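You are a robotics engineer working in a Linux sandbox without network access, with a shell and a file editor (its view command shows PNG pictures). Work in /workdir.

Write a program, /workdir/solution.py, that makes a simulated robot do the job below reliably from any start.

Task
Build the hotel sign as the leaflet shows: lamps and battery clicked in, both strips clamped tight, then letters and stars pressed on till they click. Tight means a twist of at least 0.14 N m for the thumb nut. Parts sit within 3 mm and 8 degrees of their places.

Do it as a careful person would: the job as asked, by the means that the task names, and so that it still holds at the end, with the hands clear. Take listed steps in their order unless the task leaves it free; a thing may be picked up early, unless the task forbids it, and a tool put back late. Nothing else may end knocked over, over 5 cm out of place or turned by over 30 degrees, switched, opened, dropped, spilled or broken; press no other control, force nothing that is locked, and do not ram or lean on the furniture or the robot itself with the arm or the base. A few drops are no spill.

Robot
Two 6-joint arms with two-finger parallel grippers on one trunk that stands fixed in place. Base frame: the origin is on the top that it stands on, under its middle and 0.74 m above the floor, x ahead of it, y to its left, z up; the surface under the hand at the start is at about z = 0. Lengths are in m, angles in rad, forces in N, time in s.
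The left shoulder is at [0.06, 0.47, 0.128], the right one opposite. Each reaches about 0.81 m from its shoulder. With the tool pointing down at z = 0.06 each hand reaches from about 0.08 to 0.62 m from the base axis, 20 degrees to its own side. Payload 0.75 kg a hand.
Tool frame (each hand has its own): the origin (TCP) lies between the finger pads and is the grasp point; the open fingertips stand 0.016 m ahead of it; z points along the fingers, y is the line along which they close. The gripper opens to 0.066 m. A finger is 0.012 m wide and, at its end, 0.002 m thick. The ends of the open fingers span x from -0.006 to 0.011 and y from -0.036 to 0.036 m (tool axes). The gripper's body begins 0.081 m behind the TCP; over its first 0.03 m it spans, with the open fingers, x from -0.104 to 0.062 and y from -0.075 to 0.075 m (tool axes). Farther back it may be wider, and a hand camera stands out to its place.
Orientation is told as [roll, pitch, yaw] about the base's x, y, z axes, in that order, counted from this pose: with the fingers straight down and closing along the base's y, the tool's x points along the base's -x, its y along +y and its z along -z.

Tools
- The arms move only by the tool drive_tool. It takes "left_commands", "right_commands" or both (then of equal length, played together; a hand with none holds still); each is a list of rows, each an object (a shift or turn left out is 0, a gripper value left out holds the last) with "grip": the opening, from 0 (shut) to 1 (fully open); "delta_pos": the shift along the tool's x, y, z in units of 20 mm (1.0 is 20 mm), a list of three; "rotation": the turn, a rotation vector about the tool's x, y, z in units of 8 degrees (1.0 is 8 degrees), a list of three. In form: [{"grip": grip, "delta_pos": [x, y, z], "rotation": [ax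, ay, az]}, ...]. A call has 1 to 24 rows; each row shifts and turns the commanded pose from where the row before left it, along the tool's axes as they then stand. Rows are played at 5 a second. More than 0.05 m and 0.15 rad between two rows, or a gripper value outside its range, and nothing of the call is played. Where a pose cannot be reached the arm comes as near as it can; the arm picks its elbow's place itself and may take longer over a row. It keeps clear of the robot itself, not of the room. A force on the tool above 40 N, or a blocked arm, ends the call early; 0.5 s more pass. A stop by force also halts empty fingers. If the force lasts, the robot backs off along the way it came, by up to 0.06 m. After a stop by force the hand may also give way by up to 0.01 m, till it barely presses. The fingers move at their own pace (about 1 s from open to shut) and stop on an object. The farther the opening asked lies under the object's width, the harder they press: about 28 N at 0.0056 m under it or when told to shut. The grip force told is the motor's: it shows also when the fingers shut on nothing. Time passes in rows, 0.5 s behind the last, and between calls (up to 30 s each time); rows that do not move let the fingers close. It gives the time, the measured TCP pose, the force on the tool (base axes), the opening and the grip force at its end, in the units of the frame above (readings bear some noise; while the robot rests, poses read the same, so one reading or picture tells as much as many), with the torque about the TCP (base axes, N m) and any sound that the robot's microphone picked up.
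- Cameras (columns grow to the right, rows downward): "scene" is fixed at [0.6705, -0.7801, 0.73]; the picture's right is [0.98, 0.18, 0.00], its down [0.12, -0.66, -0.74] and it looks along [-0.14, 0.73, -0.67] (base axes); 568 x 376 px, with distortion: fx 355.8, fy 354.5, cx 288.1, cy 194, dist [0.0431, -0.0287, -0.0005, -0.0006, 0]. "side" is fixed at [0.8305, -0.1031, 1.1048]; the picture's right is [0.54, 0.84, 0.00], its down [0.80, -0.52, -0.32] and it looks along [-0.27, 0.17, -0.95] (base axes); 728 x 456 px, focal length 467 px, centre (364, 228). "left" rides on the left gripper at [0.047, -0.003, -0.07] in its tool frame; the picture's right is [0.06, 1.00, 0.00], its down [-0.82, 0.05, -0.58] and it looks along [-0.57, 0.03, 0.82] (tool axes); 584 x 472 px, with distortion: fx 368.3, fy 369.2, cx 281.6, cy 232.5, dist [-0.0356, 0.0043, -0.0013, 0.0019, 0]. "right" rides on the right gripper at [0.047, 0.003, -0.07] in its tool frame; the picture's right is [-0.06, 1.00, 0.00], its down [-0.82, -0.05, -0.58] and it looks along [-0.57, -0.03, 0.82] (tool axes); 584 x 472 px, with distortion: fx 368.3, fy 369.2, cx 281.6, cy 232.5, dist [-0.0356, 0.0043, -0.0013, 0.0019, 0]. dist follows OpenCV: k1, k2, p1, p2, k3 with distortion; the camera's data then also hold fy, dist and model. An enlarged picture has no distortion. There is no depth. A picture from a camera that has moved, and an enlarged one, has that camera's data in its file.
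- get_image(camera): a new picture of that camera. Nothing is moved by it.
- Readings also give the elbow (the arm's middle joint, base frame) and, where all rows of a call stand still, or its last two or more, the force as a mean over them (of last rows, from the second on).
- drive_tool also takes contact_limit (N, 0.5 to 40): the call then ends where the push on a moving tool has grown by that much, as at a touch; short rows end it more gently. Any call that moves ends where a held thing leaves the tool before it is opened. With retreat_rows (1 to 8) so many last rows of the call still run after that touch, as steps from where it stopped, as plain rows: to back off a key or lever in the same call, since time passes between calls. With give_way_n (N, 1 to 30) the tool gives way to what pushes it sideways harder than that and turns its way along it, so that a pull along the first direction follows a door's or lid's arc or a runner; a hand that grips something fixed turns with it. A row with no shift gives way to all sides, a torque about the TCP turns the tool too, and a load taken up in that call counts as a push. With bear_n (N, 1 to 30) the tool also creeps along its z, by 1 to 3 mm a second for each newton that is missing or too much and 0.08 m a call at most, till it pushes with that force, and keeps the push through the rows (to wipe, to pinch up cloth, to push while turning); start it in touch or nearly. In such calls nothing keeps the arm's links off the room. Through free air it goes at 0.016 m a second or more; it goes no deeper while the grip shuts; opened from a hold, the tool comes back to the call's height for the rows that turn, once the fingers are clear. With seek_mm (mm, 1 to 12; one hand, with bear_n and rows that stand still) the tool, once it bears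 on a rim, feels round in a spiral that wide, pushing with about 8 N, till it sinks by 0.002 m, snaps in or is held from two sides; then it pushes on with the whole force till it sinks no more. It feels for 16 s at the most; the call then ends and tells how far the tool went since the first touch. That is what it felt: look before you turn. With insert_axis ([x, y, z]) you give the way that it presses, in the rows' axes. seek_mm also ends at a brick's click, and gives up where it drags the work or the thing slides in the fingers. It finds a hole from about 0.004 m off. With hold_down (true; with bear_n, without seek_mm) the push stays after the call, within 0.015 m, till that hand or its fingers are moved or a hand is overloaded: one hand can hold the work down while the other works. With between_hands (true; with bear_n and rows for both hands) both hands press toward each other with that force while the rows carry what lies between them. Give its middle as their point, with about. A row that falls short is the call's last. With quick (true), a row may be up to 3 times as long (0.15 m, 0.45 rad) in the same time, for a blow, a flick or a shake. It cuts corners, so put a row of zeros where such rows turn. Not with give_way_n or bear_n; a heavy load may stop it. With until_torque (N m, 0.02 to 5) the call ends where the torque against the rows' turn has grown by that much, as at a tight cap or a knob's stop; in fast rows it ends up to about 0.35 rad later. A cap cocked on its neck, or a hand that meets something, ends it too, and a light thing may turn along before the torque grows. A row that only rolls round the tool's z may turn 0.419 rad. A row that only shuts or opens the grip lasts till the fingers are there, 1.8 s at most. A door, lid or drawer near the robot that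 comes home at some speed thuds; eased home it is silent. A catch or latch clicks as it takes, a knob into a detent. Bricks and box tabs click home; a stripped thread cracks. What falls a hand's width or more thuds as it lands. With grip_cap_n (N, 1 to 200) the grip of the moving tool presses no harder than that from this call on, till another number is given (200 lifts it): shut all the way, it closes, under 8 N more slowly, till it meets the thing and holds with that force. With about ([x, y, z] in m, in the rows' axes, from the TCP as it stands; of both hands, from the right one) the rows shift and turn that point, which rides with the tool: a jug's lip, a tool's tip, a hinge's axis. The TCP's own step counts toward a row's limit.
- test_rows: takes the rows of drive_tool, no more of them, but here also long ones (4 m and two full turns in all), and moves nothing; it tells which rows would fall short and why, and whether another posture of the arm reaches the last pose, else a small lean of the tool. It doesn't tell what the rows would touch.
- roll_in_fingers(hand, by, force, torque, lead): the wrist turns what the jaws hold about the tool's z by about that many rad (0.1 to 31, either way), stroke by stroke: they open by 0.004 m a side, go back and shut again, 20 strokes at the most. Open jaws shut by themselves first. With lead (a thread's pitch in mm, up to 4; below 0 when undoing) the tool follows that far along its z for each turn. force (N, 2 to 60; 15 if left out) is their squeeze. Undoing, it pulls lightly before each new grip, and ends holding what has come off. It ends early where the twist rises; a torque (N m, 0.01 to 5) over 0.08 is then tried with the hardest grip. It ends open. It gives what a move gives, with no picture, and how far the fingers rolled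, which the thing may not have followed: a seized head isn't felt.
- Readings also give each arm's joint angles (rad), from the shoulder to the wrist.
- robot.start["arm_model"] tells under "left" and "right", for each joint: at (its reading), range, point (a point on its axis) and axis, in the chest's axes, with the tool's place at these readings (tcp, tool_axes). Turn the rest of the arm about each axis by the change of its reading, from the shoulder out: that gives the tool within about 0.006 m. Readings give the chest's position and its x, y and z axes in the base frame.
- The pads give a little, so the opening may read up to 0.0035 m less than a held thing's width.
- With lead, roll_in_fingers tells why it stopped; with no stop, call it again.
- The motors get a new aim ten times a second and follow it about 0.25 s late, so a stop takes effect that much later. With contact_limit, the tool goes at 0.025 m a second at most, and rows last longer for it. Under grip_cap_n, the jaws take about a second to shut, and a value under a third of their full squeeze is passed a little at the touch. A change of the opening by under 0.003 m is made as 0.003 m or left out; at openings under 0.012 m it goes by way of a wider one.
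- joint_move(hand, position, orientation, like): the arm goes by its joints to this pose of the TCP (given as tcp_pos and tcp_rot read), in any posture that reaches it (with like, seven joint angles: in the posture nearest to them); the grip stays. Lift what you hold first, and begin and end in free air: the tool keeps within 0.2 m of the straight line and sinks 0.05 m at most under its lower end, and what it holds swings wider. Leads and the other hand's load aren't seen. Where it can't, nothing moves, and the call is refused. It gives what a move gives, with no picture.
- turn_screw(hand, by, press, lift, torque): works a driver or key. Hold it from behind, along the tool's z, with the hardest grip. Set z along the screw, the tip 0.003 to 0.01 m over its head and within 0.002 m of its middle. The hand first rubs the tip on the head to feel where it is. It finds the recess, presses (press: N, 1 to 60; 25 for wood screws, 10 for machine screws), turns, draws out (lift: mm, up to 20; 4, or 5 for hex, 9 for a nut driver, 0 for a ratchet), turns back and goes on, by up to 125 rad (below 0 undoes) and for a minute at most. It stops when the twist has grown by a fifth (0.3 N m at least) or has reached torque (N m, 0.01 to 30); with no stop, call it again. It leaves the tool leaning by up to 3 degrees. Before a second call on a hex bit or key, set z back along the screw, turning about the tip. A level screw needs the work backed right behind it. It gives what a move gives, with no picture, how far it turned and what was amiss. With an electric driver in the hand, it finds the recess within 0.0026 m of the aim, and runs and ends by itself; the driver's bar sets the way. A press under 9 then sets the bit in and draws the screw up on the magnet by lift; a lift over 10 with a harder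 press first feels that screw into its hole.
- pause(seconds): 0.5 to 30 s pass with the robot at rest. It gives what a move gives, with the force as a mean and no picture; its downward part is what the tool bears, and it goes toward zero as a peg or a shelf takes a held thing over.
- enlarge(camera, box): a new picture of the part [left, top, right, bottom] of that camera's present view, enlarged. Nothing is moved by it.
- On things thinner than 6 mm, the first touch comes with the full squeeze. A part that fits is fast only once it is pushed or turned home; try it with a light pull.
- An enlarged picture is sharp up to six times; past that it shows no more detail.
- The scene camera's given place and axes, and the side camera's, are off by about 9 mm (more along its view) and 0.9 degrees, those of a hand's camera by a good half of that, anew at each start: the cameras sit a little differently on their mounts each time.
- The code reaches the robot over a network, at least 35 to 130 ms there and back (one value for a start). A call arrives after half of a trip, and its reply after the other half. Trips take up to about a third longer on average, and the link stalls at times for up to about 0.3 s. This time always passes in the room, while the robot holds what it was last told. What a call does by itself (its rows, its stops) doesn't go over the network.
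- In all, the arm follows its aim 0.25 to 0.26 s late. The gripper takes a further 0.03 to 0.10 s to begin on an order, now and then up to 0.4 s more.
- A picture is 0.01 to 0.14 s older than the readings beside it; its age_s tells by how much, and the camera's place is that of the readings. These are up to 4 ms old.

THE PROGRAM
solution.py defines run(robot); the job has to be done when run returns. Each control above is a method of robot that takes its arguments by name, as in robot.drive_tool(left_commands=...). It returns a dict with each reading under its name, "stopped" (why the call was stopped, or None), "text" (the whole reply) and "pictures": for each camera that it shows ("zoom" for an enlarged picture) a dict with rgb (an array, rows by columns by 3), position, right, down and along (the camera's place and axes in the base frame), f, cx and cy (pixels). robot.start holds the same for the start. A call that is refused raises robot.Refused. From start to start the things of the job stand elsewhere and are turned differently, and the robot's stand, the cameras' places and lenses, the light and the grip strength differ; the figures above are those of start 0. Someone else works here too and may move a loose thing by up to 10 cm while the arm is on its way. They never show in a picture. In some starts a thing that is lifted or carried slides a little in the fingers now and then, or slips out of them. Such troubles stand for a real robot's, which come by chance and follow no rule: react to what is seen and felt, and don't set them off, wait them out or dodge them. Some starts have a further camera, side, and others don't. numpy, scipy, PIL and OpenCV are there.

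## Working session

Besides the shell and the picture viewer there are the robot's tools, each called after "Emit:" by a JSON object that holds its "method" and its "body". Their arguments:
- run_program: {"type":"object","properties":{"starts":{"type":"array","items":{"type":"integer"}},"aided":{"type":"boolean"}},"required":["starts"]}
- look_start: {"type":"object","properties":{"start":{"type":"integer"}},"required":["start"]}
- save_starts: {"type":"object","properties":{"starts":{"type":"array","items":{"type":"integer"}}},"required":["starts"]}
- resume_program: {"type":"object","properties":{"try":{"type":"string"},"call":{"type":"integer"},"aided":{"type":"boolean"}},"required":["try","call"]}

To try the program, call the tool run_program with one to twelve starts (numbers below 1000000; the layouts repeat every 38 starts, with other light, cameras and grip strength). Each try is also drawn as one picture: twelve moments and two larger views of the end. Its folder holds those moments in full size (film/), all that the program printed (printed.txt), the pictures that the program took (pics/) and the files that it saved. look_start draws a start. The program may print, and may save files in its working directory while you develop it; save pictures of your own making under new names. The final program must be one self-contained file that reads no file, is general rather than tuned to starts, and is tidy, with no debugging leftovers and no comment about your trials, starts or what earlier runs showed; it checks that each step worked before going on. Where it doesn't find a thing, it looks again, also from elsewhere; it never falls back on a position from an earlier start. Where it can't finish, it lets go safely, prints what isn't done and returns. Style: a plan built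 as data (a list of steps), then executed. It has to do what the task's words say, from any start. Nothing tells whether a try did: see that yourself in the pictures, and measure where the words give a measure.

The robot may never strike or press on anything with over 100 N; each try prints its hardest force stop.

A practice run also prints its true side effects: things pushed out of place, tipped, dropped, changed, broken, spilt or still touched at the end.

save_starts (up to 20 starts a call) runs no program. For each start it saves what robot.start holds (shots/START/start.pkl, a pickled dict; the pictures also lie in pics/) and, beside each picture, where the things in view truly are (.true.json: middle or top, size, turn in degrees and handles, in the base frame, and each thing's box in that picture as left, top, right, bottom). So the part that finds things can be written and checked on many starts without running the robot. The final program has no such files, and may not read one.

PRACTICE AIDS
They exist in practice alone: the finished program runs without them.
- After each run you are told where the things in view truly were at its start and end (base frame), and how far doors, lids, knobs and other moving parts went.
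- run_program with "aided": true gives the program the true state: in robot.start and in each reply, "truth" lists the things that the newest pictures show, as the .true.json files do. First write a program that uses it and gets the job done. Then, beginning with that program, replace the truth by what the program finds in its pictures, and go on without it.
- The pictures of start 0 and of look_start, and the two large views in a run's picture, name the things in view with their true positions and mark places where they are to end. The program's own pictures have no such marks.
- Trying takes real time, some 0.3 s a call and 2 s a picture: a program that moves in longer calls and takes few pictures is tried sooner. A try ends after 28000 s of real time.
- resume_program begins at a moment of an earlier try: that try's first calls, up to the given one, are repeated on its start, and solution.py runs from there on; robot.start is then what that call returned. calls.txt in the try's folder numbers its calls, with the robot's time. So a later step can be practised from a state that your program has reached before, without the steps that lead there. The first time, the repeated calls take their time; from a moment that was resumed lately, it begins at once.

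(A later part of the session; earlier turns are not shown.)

View /workdir/tmp/o.png

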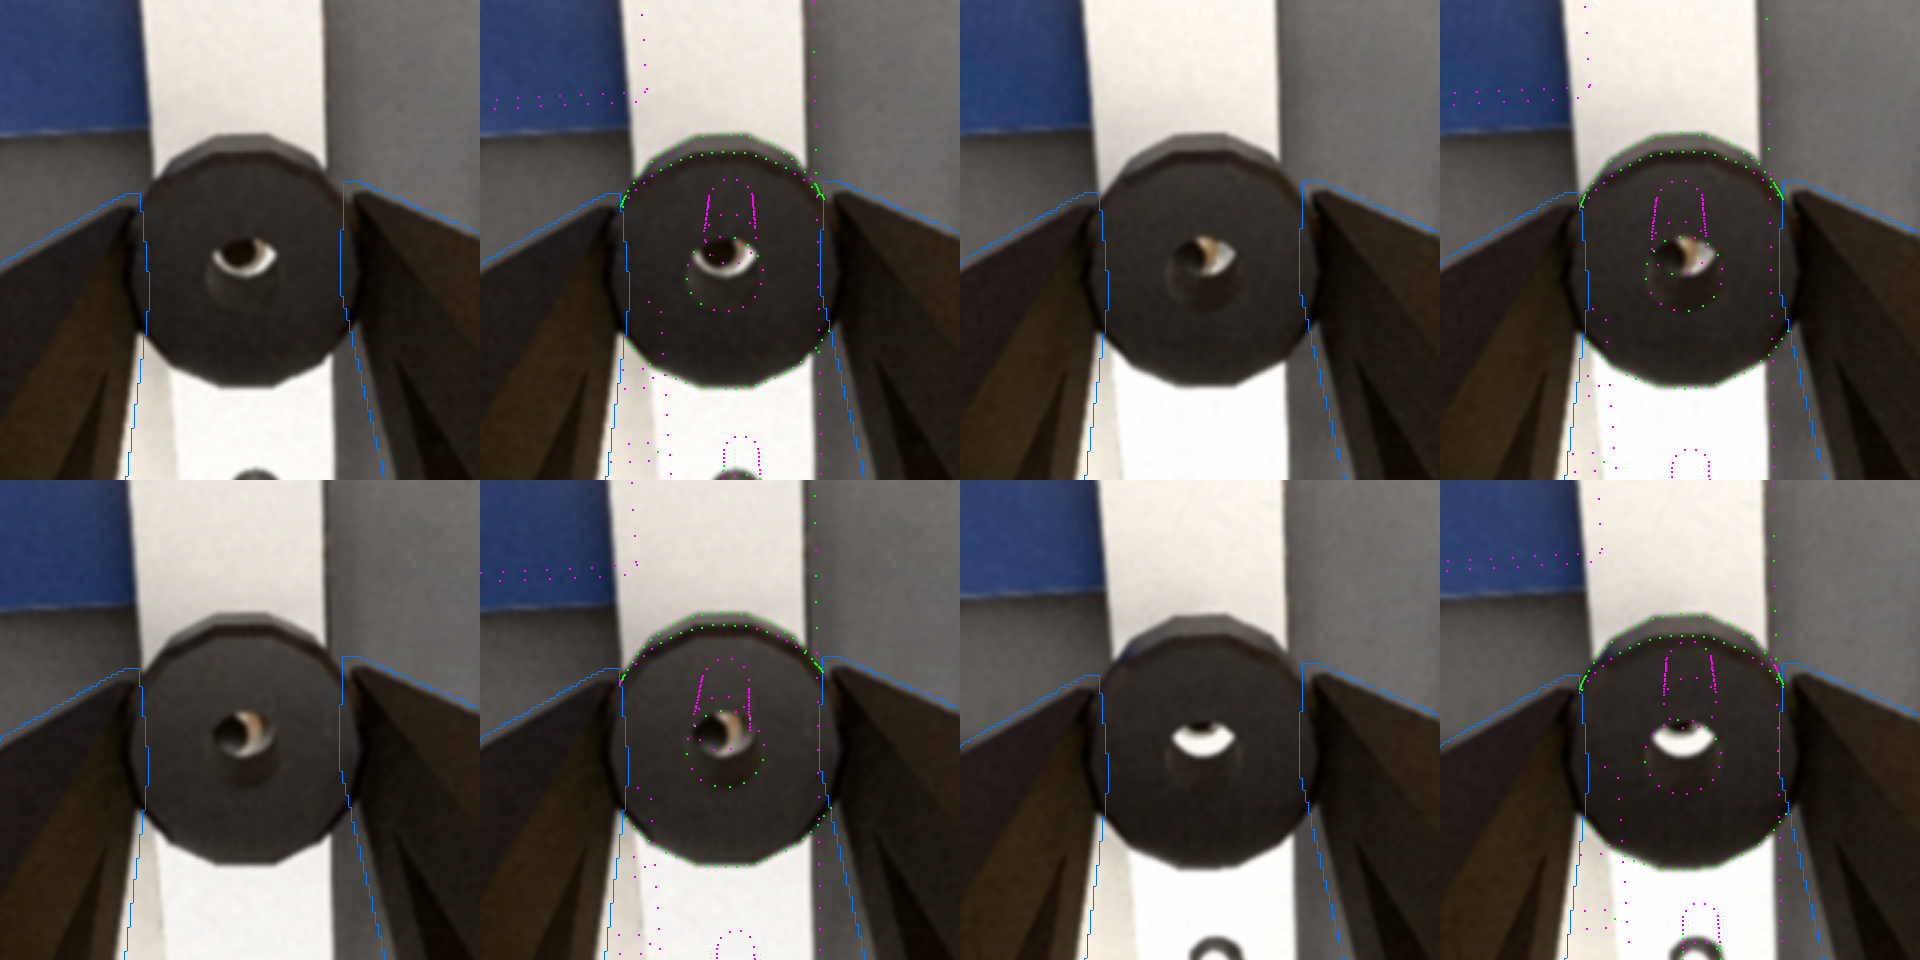

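```bash
cd /workdir; export PYTHONPATH=$PYTHONPATH:.; cat src/c_view.py | sed -n 1,150p; sed -n '/^class World/,/def settle/p' src/f_world.py; grep -n "def see_case" -A22 src/g_scout.py
```

```text
# ---------------------------------------------------------------- pictures

class Fit:
    """A pose found in a picture, its covariance, the share of the thing's edges that were in
    view, and the share of these that were found (support). Evidence also grows with their number."""

    def __init__(self, pose, cov, support=0.0, share=0.0, edges=0.0):
        self.pose, self.cov, self.support, self.share, self.edges = pose, cov, support, share, edges
        self.evidence = edges * (support - 0.35)


class View:
    """A picture without distortion, its camera's frame, and a mask of what may be used."""

    def __init__(self, picture, camera=None):
        rgb = np.ascontiguousarray(picture["rgb"])
        self.f = np.array([picture["f"], picture.get("fy", picture["f"])])
        self.c = np.array([picture["cx"], picture["cy"]])
        self.size = np.array(rgb.shape[1::-1])
        self.free = np.ones(rgb.shape[:2], np.uint8)
        if np.any(picture.get("dist", 0)):
            K = np.array([[self.f[0], 0, self.c[0]], [0, self.f[1], self.c[1]], [0, 0, 1]])
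            maps = cv2.initUndistortRectifyMap(K, np.array(picture["dist"], float), None, K,
                                               tuple(self.size), cv2.CV_32FC1)
            rgb = cv2.remap(rgb, *maps, cv2.INTER_CUBIC, borderMode=cv2.BORDER_REPLICATE)
            self.free = cv2.remap(self.free, *maps, cv2.INTER_NEAREST)
        self.free = cv2.erode(self.free, np.ones((5, 5)), borderValue=0)
        self.rgb = cv2.GaussianBlur(rgb.astype(np.float32), (0, 0), 0.7)
        self.camera, self.plans, self.seeming = self.told(picture) if camera is None else camera, {}, []

    @staticmethod
    def told(picture):
        u, _, v = np.linalg.svd(np.c_[picture["right"], picture["down"], picture["along"]])
        return frame(u @ v, picture["position"])

    def pixels(self, P, T=np.eye(4)):
        C = apply(inv(self.camera) @ T, P)
        return C[..., :2] / np.maximum(C[..., 2:], 0.004) * self.f + self.c

    def plan(self, z, area, cell):
        if (z, cell) not in self.plans:
            self.plans[z, cell] = Plan(self, flat(0, 0, z), area, cell)
        return self.plans[z, cell]

    def looks_down_on(self, point):
        return unit(point - self.camera[:3, 3])[2] < -0.55

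    def sample(self, uv, image=None):
        image = self.rgb if image is None else image
        uv = np.asarray(uv, np.float32)
        out = cv2.remap(image, uv.reshape(len(uv), -1, 2), None, cv2.INTER_LINEAR, borderMode=cv2.BORDER_REPLICATE)
        return out.reshape(uv.shape[:-1] + image.shape[2:])

    def hide(self, hull):
        cv2.fillConvexPoly(self.free, np.round(hull).astype(np.int32), 0)
        cv2.polylines(self.free, [np.round(hull).astype(np.int32)], True, 0, 7)

    def usable(self, uv):
        ij = np.clip(np.round(uv).astype(int), 0, self.size - 1)
        return self.free[ij[..., 1], ij[..., 0]] > 0

    def edges(self, shape, T):
        """The edge points of a shape at pose T that show: place, pixel, inward normal,
        expected colour change, weight, and how a change of pose moves each along its normal."""
        M = inv(self.camera) @ T
        index, colour, weight = shape.seen_from(inv(M)[:3, 3])
        C = apply(M, shape.point[index])
        uv = self.pixels(shape.point[index], T)
        keep = (C[:, 2] > 0.02) & self.usable(uv)
        index, colour, weight, C, uv = index[keep], colour[keep], weight[keep], C[keep], uv[keep]
        P = shape.point[index]
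        plane = unit(np.cross(C, shape.along[index] @ M[:3, :3].T))
        outward = np.where(shape.printed[index, None], 0, shape.face[index]) + shape.other[index]
        plane *= -np.sign((plane * (outward @ M[:3, :3].T)).sum(1, keepdims=True) + 1e-12)
        normal = unit(plane[:, :2] / self.f)
        slope = normal * self.f
        pull = np.c_[slope, -(slope * C[:, :2]).sum(1) / C[:, 2]] / C[:, 2:] @ M[:3, :3]
        return P, uv, normal, colour, weight, np.c_[pull, np.cross(P, pull)]

    def response(self, uv, normal, colour, reach):
        """Strength of the expected edge at whole pixels up to reach along each normal."""
        steps = np.arange(-reach - 1, reach + 2)[None, :, None] * normal[:, None] + uv[:, None]
        aside = normal[:, None, ::-1] * [1, -1]
        profile = sum(self.sample(steps + k * aside) for k in (-1.2, 0, 1.2)) / 3
        change = (profile[:, 2:] - profile[:, :-2]) / 2
        signed = (change * colour[:, None]).sum(2)
        strength = np.where(colour.any(1)[:, None], signed, 0.75 * np.linalg.norm(change, axis=2))
        return np.maximum(strength, 0) * self.usable(steps[:, 1:-1])

    def match(self, uv, normal, colour, reach):
        """Distance along each normal to the likeliest edge, and how clear that edge is (0 to 1)."""
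        r = self.response(uv, normal, colour, math.ceil(reach) + 1)
        left, mid, right = r[:, :-2], r[:, 1:-1], r[:, 2:]
        where = np.arange(mid.shape[1]) - mid.shape[1] // 2
        where = where + np.clip(0.5 * (right - left) / np.maximum(2 * mid - left - right, 1e-6), -0.5, 0.5)
        merit = (mid >= left) * (mid >= right) * np.sqrt(mid) * np.exp(-0.9 * (where / reach) ** 2)
        best = (np.arange(len(r)), merit.argmax(1))
        return where[best], np.clip((mid[best] - 1.5) / 6, 0, 1) * (merit[best] > 0)

    def fit(self, shape, T, cov, reaches=(6, 4, 3, 2, 2), mean=None):
        """Refine the pose T of a shape by its edges; mean and cov tell what is known beforehand."""
        mean = T if mean is None else mean
        prior = np.linalg.inv(cov)
        for reach in reaches:
            _, uv, normal, colour, weight, J = self.edges(shape, T)
            if len(uv) < 12:
                return Fit(T, cov)
            gap, clear = self.match(uv, normal, colour, reach)
            away, d = offset(mean, T), np.zeros(6)
            for width in np.geomspace(reach, max(0.3 * reach, 0.6), 4):
                w = weight * clear / (1 + ((gap - J @ d) / width) ** 2) ** 2
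                info = J.T @ (J * w[:, None]) + prior
                d = np.linalg.solve(info, J.T @ (w * gap) - prior @ away)
            T = T @ nudge(d)
            found = clear * np.exp(-0.5 * ((gap - J @ d) / 1.0) ** 2)
        whole = shape.seen_from(apply(inv(T), self.camera[:3, 3]))[2].sum()
        edges = weight.sum()
        return Fit(T, np.linalg.inv(info), weight @ found / edges, edges / max(whole, 1), edges)

    def slide(self, shape, T, cov, tries=3000, keep=1):
        """The poses among many drawn from cov whose edges agree best with the picture."""
        _, uv, normal, colour, weight, J = self.edges(shape, T)
        if len(uv) < 12:
            return [T]
        pick = np.linspace(0, len(uv) - 1, min(len(uv), 400)).astype(int)
        uv, normal, colour, weight, J = uv[pick], normal[pick], colour[pick], weight[pick], J[pick]
        root = np.linalg.cholesky(cov)
        moves = (J @ root).astype(np.float32)
        scale = float(np.median(np.linalg.norm(moves, axis=1)))
        reach = int(np.clip(3.5 * scale, 6, 70))
        table = np.minimum(self.response(uv, normal, colour, reach), 14) * weight[:, None]
        table = np.pad(table, ((0, 0), (1, 1))).astype(np.float32)
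        rows, chance = np.arange(len(uv)) * table.shape[1], np.random.default_rng(1)
        pool, size = np.zeros((1, 6), np.float32), 1.2
        while True:
            blur = max(0.8, 0.22 * size * scale)
            soft = cv2.GaussianBlur(table, (2 * int(3 * blur) + 1, 1), blur) * math.sqrt(blur)
            drawn = pool[chance.integers(len(pool), size=tries)] + size * chance.standard_normal((tries, 6), np.float32)
            drawn = np.vstack([pool, drawn])
            cells = np.clip(np.rint(drawn @ moves.T).astype(np.int32) + reach + 1, 0, 2 * reach + 2)
            score = soft.ravel()[cells + rows].mean(1) - 0.01 * (drawn ** 2).sum(1)
            order, chosen = np.argsort(-score)[:300], []
            for k in order:
                if all(np.abs(moves @ (drawn[k] - c)).max() > 2 * blur + 1 for c in chosen):
                    chosen.append(drawn[k])
                    if len(chosen) == 8:
                        break
            pool, size, tries = np.array(chosen), size * 0.4, 1500
            if blur <= 0.8:
class World:
    def __init__(self):
        self.things, self.built, self.reliefs = [], [], {}

    def of(self, kind):
        return [t for t in self.things if t.kind == kind]

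    def build(self, built):
        """Note which parts are on the case, each with its seat."""
        self.built, shape = built, case_shape()
        for kind, seat in built:
            shape.add(SHAPES[kind], seat)
            for x, y, radius in PINS.get(kind, ()):
                shape.solid(ring(x, y + seat[1, 3] / MM, radius), RIM + STRIP + 7)
        self.of("case")[0].shape = shape.done()

    def mark_tray(self):
        """The board that the strips lie on has rails."""
        for board in self.of("board"):
            for strip in self.of("star strip"):
                x, y, _ = apply(inv(board.pose), strip.pose[:3, 3])
                if abs(x) < 0.15 and abs(y) < 0.125 and board.shape is not TRAY:
                    board.shape, board.pose = TRAY, board.pose @ flat(0, 0, 0, math.pi * (y > 0))

    def relief(self, *without):
        things = [t for t in self.things if t not in without]
        key = tuple((t.shape, t.pose.round(3).tobytes()) for t in things)
        relief = self.reliefs.pop(key, None) or Relief(things)
        self.reliefs = dict(list(self.reliefs.items())[-3:] + [(key, relief)])
        return relief

    def ground(self):
        return self.relief(*(t for t in self.things if t.kind not in FURNITURE))

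    def floor(self, kind, T):
        """The height at which a thing of this kind comes to lie at T."""
        if kind in FURNITURE:
            return 0.0
        P = apply(T, SHAPES[kind].point)
        return float(np.percentile(self.ground().height(P if kind in RAILED else (P + 3 * T[:3, 3]) / 4), 97))

    def settle(self, view, kind, T, cov):
101:    def see_case(self, hand, view, doubt=spread((3, 3, 0.5), (0.3, 0.3, 1)), moved=1.5, anew=True):
102-        """Find the case in a picture, anew if it isn't where it was, and learn from it. It may have
103-        been moved by about so many mm."""
104-        case = self.case
105-        unsure = self.calibration.unsure(hand, case.pose)
106-        fit = view.track(case.shape, case.pose, doubt + unsure)
107-        if anew and fit.support < 0.62:
108-            starts = [case.pose] + [T for _, T in self.world.guesses(view, case.kind, case.shape)[:3]]
109-            starts += [T @ flat(0, 0, 0, math.pi) for T in starts[1:]]
110-            wide = spread((8, 8, 1), (0.3, 0.3, 3)) + unsure
111-            other = max((view.track(case.shape, level(T, 0), wide) for T in starts), key=lambda f: f.support * f.share ** 0.3)
112-            fit = other if other.support > max(fit.support + 0.08, 0.6) else fit
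113-        if fit.support < (0.5 if anew else 0.38):
114-            return None
115-        seen = self.calibration.learn(hand, view, fit, moved)
116-        case.pose = level(seen, 0)
117-        return seen
118-
119-    def calibrate(self, hand):
120-        heading = math.atan2(*(self.case.pose[:3, 3] - hand.shoulder)[1::-1])
121-        seen = 0
122-        for distance, slant, turn in ((0.25, 30, 0.9), (0.22, 45, 0), (0.25, 30, -0.9), (0.3, 15, 1.6), (0.3, 15, -1.6)):
123-            if seen < 3:
```

```bash
cd /workdir; cat src/b_shape.py; python3 -c "
import cv2
im=cv2.imread('runs/028_start8/v327_sight.jpg'); cv2.imwrite('tmp/o.png',cv2.resize(im,None,fx=2.5,fy=2.5,interpolation=cv2.INTER_CUBIC))"
```

```text
# ---------------------------------------------------------------- shapes

# How the colour changes from outside an edge to inside it; ANY takes every change.
ANY = (0, 0, 0)
DARK = (-0.45, -0.45, -0.45)
LIGHT = (0.45, 0.45, 0.45)
RED = (0.8, -0.9, 0)
PINK = (0.6, -1.2, -0.6)
WHITE = (-0.15, 0.2, 0.9)
YELLOW = (0.5, 0.4, -1.1)
ORANGE = (0.4, -0.3, -0.8)
BLUE = (-0.8, -0.2, 0.8)


def box(x0, x1, y0, y1, radius=0.0):
    corners = np.array([(x1, y0), (x1, y1), (x0, y1), (x0, y0)], float)
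    if not radius:
        return corners
    inward = np.array([(-1, 1), (-1, -1), (1, -1), (1, 1)]) * radius
    angles = [np.linspace(k - 1, k, 4) * math.pi / 2 for k in range(4)]
    return np.vstack([c + i + radius * np.c_[np.cos(a), np.sin(a)]
                      for c, i, a in zip(corners, inward, angles)])


def ring(x, y, radius, n=12, inner=None, phase=math.pi / 2):
    a = phase + np.arange(n) * 2 * math.pi / n
    r = np.where(np.arange(n) % 2, inner or radius, radius)
    return np.c_[x + r * np.cos(a), y + r * np.sin(a)]


def disc(radius):
    return cv2.getStructuringElement(cv2.MORPH_ELLIPSE, (2 * radius + 1,) * 2)


class Shape:
    """The edges of a thing made of upright prisms and flat prints. It is drawn in mm,
    with outlines running counter-clockwise and holes clockwise."""

    CELL = 0.5 * MM

    def __init__(self, step=1.5, bevel=0.0):
        self.step, self.bevel, self.rows, self.solids = step, bevel, [], []

    def edge(self, a, b, face, other, colour, crease=0.0, printed=False, weight=1.0, step=None):
        a, b = np.array([a, b], float) - self.bevel * np.add(face, other)
        length = norm(b - a)
        n = max(1, round(length / (step or self.step)))
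        for t in (np.arange(n) + 0.5) / n:
            self.rows.append(np.r_[(a + t * (b - a)) * MM, (b - a) / length, face, other, colour,
                                   crease, printed, weight])

    @staticmethod
    def sides(outline):
        for a, b in zip(outline, np.roll(outline, -1, 0)):
            yield a, b, unit(np.array([b[1] - a[1], a[0] - b[0], 0.0]))

    def mark(self, outline, z, colour, weight=1.0, step=None):
        for a, b, out in self.sides(np.array(outline, float)):
            self.edge((*a, z), (*b, z), UP, out, colour, printed=True, weight=weight, step=step)
        return self

    def sockets(self, places):
        """Add the round holes of the underside."""
        for x, y, radius in places:
            for a, b, out in self.sides(ring(x, y, radius)):
                self.edge((*a, 0), (*b, 0), -UP, out, DARK, printed=True, step=0.8)
        return self

    def prism(self, outline, z0, z1, colour, crease=0.5, foot=1.0, weight=1.0, step=None):
        outline = np.array(outline, float)
        sides = list(self.sides(outline))
        for (a, b, out), (_, c, nxt) in zip(sides, sides[1:] + sides[:1]):
            self.edge((*a, z1), (*b, z1), UP, out, colour, crease, weight=weight, step=step)
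            if foot:
                self.edge((*a, z0), (*b, z0), -UP, out, colour, crease, weight=weight * foot, step=step)
            if np.cross(out, nxt)[2] > 0:
                sharp = 0.6 * crease * (out @ nxt < 0.5)
                self.edge((*b, z0), (*b, z1), out, nxt, colour, sharp, weight=weight, step=step)
        return self.solid(outline, z0 if self.is_hole(outline) else z1)

    @staticmethod
    def is_hole(outline):
        return cv2.contourArea(outline.astype(np.float32), oriented=True) < 0

    def solid(self, outline, z):
        self.solids.append((np.array(outline, float) * MM, z * MM))
        return self

    def add(self, other, T):
        R = T[:3, :3]
        for r in other.rows:
            self.rows.append(np.r_[apply(T, r[:3]), (r[3:12].reshape(3, 3) @ R.T).ravel(), r[12:17], r[17] / 2])
        self.solids += [(o @ R[:2, :2].T + T[:2, 3], z + T[2, 3]) for o, z in other.solids]
        return self

    def done(self):
        r = np.array(self.rows)
        self.point, self.along, self.face, self.other, self.colour = np.split(r[:, :15], 5, 1)
        self.crease, self.printed, self.weight = r[:, 15], r[:, 16] > 0, r[:, 17]
        corners = np.vstack([o for o, _ in self.solids])
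        self.low, self.high = corners.min(0), corners.max(0)
        self.top = max(z for _, z in self.solids)
        self.corner = self.low - 2 * self.CELL
        size = np.ceil((self.high - self.corner) / self.CELL).astype(int) + 3
        self.height = np.full(size[::-1], -1.0, np.float32)
        for outline, z in self.solids:
            cells = np.round((outline - self.corner) / self.CELL * 16).astype(np.int32)
            filled = cv2.fillPoly(self.height.copy(), [cells], float(z), shift=4)
            self.height = filled if self.is_hole(outline) else np.maximum(self.height, filled)
        self.height = cv2.erode(self.height, np.ones((3, 3)))
        return self

    def height_at(self, P):
        ij = np.round((P[..., :2] - self.corner) / self.CELL).astype(int)
        ij = np.clip(ij, 0, np.array(self.height.shape[::-1]) - 1)
        return self.height[ij[..., 1], ij[..., 0]]

    def seen_from(self, eye):
        """Indices, expected colour changes and weights of the edge points that an eye sees."""
        ray = unit(eye - self.point)
        a, b = (ray * self.face).sum(1), (ray * self.other).sum(1)
        outline = ((a > 0) != (b > 0)) | self.printed
        weight = self.weight * np.where(outline, 1.0, self.crease * (a > 0.03) * (b > 0.03))
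        weight[self.printed & (a < 0.1)] = 0
        index = np.flatnonzero(weight > 0)
        ray, start = ray[index], self.point[index] + 0.2 * MM * (self.face + self.other)[index]
        length = np.abs(self.top * (ray[:, 2] > 0) - start[:, 2]) / np.maximum(np.abs(ray[:, 2]), 0.2)
        path = start[:, None] + ray[:, None] * (length[:, None] * np.linspace(0.03, 1, 24) ** 1.3)[..., None]
        index = index[((self.height_at(path) < path[..., 2] + 0.3 * MM) | (path[..., 2] < 0.3 * MM)).all(1)]
        return index, self.colour[index] * outline[index, None], weight[index]
```

View /workdir/tmp/o.png

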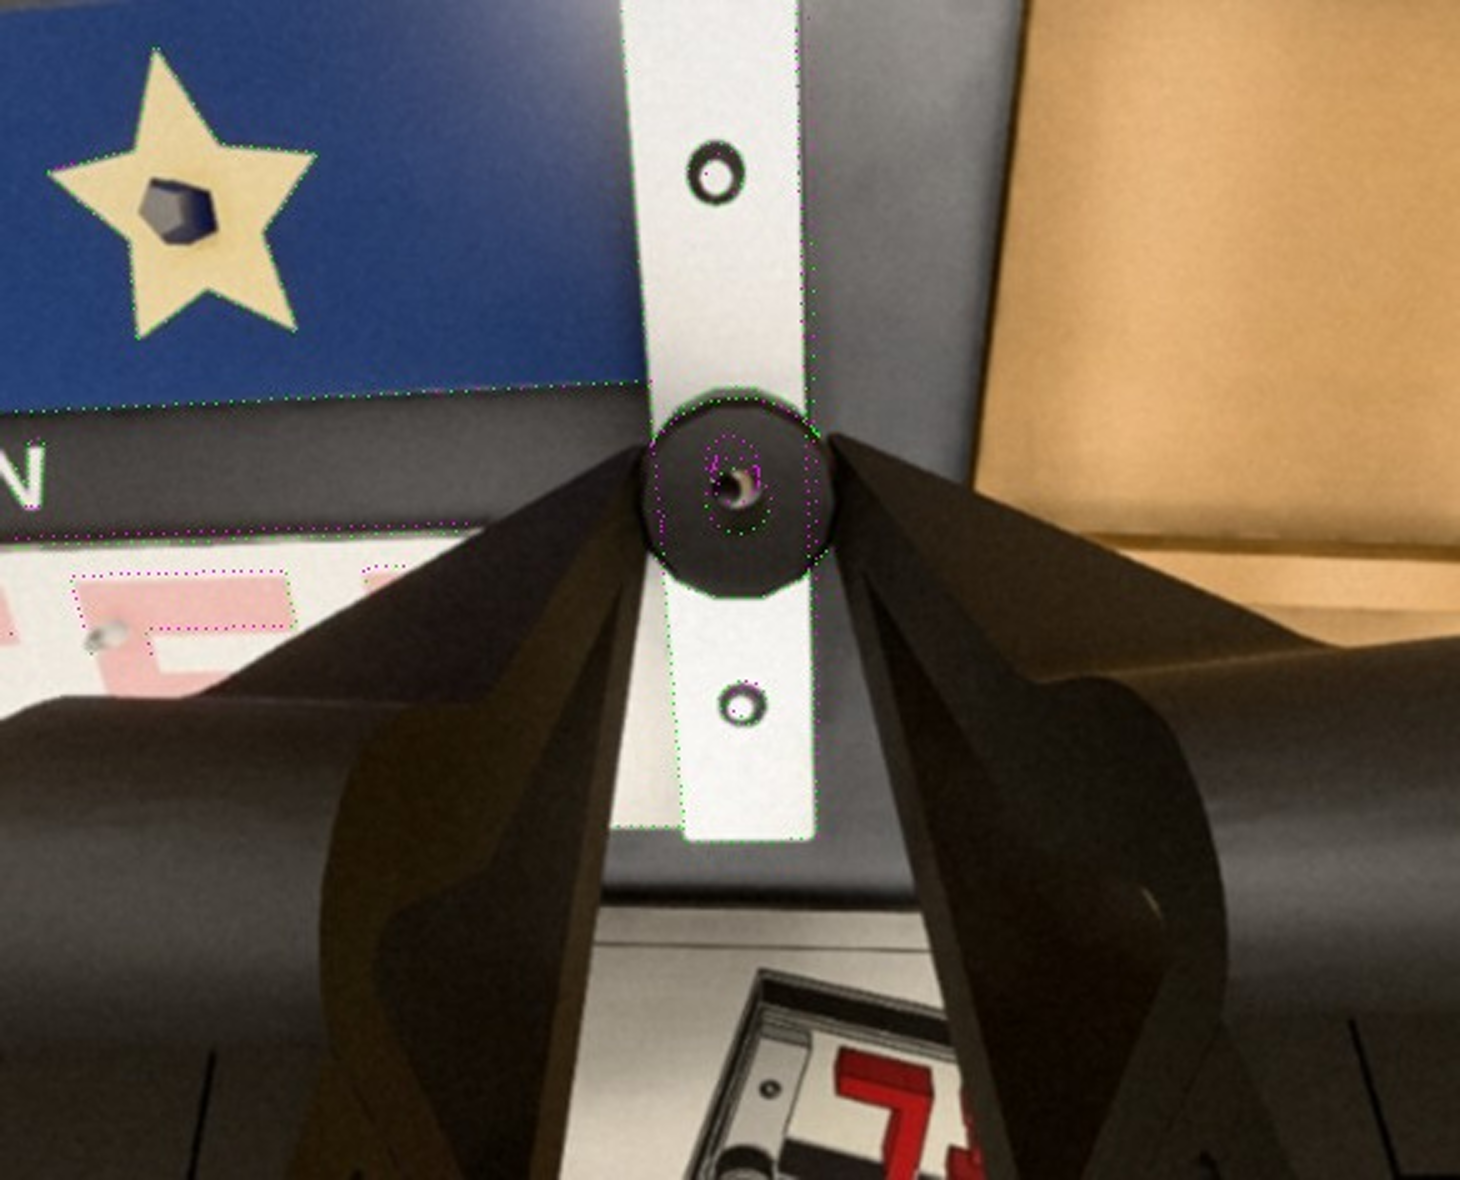

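```bash
cd /workdir; grep -l "seek_mm" -r --include=*.py . | head; ls runs | sed 's/_start.*//' | uniq | tr '\n' ' '; grep -l "seek" runs/0*/calls.txt | head; ls; cat tmp/ent.py
```

```text
./runs/011_start37/solution.py
./exp/e5.py
003 004 005 006 007 008 009 010 011 012 013 014 015 016 017 018 019 020 021 022 023 024 025 026 027 028 __pycache__
ba.py
ba2.py
ba3.py
ba4.py
dev.py
err1.py
exp
lay.py
lay2.py
mk.sh
mont.py
pics
rect.py
runs
shots
sl.sh
solution.py
src
src_old
src_v2
src_v3
src_v4
src_v5
src_v6
src_v7
src_v8
src_v9
start0
tmp
import re,glob,sys
for run in sys.argv[1:]:
    L=open(run+'/log.txt').read().split('\n'); kind=''
    for i,l in enumerate(L):
        if l.startswith('STEP'): kind=l.split(' call')[0].split()[-1]
        if ' bear ' in l and 'sight' in L[i-1]:
            j=i; F=[];z=[]; snap=False
            while ' bear ' in L[j]:
                F.append(re.search(r'F \[(.*?)\]',L[j])[1].split()[2]); z.append(re.search(r'tip \[(.*?)\]',L[j])[1].split()[2]); snap|='snap' in L[j]; j+=1
            z0=re.search(r'tip \[(.*?)\]',L[i-2])
            print(run[5:],kind,'SNAP' if snap else 'fail',re.search(r'rel (\[.*?\])',L[i-1])[1],'F',','.join(F),'dz',[round(float(a)-float(z0[1].split()[2]),1) for a in z] if z0 else '',(re.search(r'rel (\[.*?\])',L[j]) or [0,''])[1])
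```

```bash
cd /workdir; cat exp/e5.py | head -60; grep -n "seek" runs/011_start37/log.txt | head; grep -n -i "seek\|spiral\|felt\|feel" runs/011_start37/printed.txt | head -20 | cut -c1-400
```

```text
def choose(h,T,target,zt,yaws=(0,math.pi),flips=(0,math.pi)):
    best=None
    for y in yaws:
      for fl in flips:
        for lean in range(-30,26,5):
            G=tool_at((0,0,zt),y,lean*DEG); P=target@flat(0,0,0,fl)
            room=min(h.room(T@G),h.room(P@G),h.room(shifted(P@G,UP*0.05)),h.room(shifted(T@G,UP*0.06)))
            el=min(h.ik(T@G)[2],h.ik(P@G)[2])
            c=abs(lean)*(1.3 if lean<0 else 1)+60*max(0,0.8-el)
            if room>0 and (best is None or c<best[0]): best=(c,G,fl,lean,el)
    log('choose',best and best[2:]); return best
def run(robot):
    L=Hand(robot,'left')
    C=truth(robot,'case')[0]; lamps=truth(robot,'lamp module')
    C=survey(L,C)
    for i in range(3):
        q=L.q.copy(); t=L.tcp.copy(); L.look(); log('look dq',(L.q-q)*1000,six(offset(t,L.tcp)),'fk',six(offset(t,L.fk(q))))
    for (x,y),off in zip(((76,-35),(-30,35),(0,-35),(-76,-35)),((0,0),(0,2),(2,0),(0,0))):
        place=flat(x*MM,y*MM,FLOOR*MM)
        opts=[(choose(L,T,C@place,0.003),i) for i,T in enumerate(lamps)]; opts=[o for o in opts if o[0]]
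        if not opts: continue
        (c,G,fl,lean,el),i=min(opts,key=lambda o:o[0][0]); T=lamps.pop(i); place=place@flat(0,0,0,fl)
        log('LAMP',x,y,lean,el)
        K=pick(L,'lamp',T,G,0.034)
        hop(L,shifted(C@place,UP*0.05)@inv(K))
        P=lambda z:C@place@flat(off[0]*MM,off[1]*MM,z*MM)@inv(K)
        L.glide(P(22)); K,C,d=both(L,'lamp',K,C,place)
        L.glide(P(12)); q=L.q.copy(); t=L.tcp.copy(); K,C,d=both(L,'lamp',K,C,place); log('look dq',(L.q-q)*1000,six(offset(t,L.tcp)),'fk',six(offset(t,L.fk(q))))
        axis=(L.tcp[:3,:3].T@-UP*0+L.pose[:3,:3].T@-UP).tolist()
        r=L.play([L.aim]*3,bear_n=22,seek_mm=4,insert_axis=axis); log(r['text'].replace('\n',' | ')[:900])
        K,C,d=both(L,'lamp',K,C,place,learn=False)
        L.grip(0.024); L.glide(shifted(L.pose,UP*0.05)); L.jump(L.q+L.lag.mean(0)); see(L,'lamp',C@place,spread(2,3))
42:l play{'bear_n': 22, 'seek_mm': 4, 'insert_axis': [-0.07564395950082531, 0.004289705371526788, 0.9971256640057276]} t 38.2 tip [484.7  96.4  13.2] dq [  -6  -61  144   -1 -133  -34] lag [  11   15 -126   -7  122   35] F [-6.4, 10.6, 10.0] w 0.0172 33.3  [('the left tool went since the first touch', [-0.0057, 0.0004, -0.0039])]
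76:l play{'bear_n': 22, 'seek_mm': 4, 'insert_axis': [-0.346277546583568, 0.011349463481852864, 0.9380634575607021]} t 72.2 tip [440.2 -22.8   8.9] dq [   5  -52  149  -48 -189   52] lag [ -12    0 -128   44  168  -55] F [-1.3, 3.0, 2.2] w 0.0172 32.6 stopped in row 3 (left hand): it sank and bears again, or is held from two sides; the commanded pose is now the measured one [('the left tool went since the first touch', [0.0002, -0.0001, -0.0046])]
109:l play{'bear_n': 22, 'seek_mm': 4, 'insert_axis': [-0.4321403639599586, 0.008760352669987436, 0.901763806136425]} t 105.6 tip [517.6  33.7   9.7] dq [ -1  -7  62   9 -79 -21] lag [  2  -5 -63 -13  76  24] F [4.3, 1.1, 6.9] w 0.0172 33.0  [('the left tool went since the first touch', [-0.0012, 0.004, -0.0082])]
```

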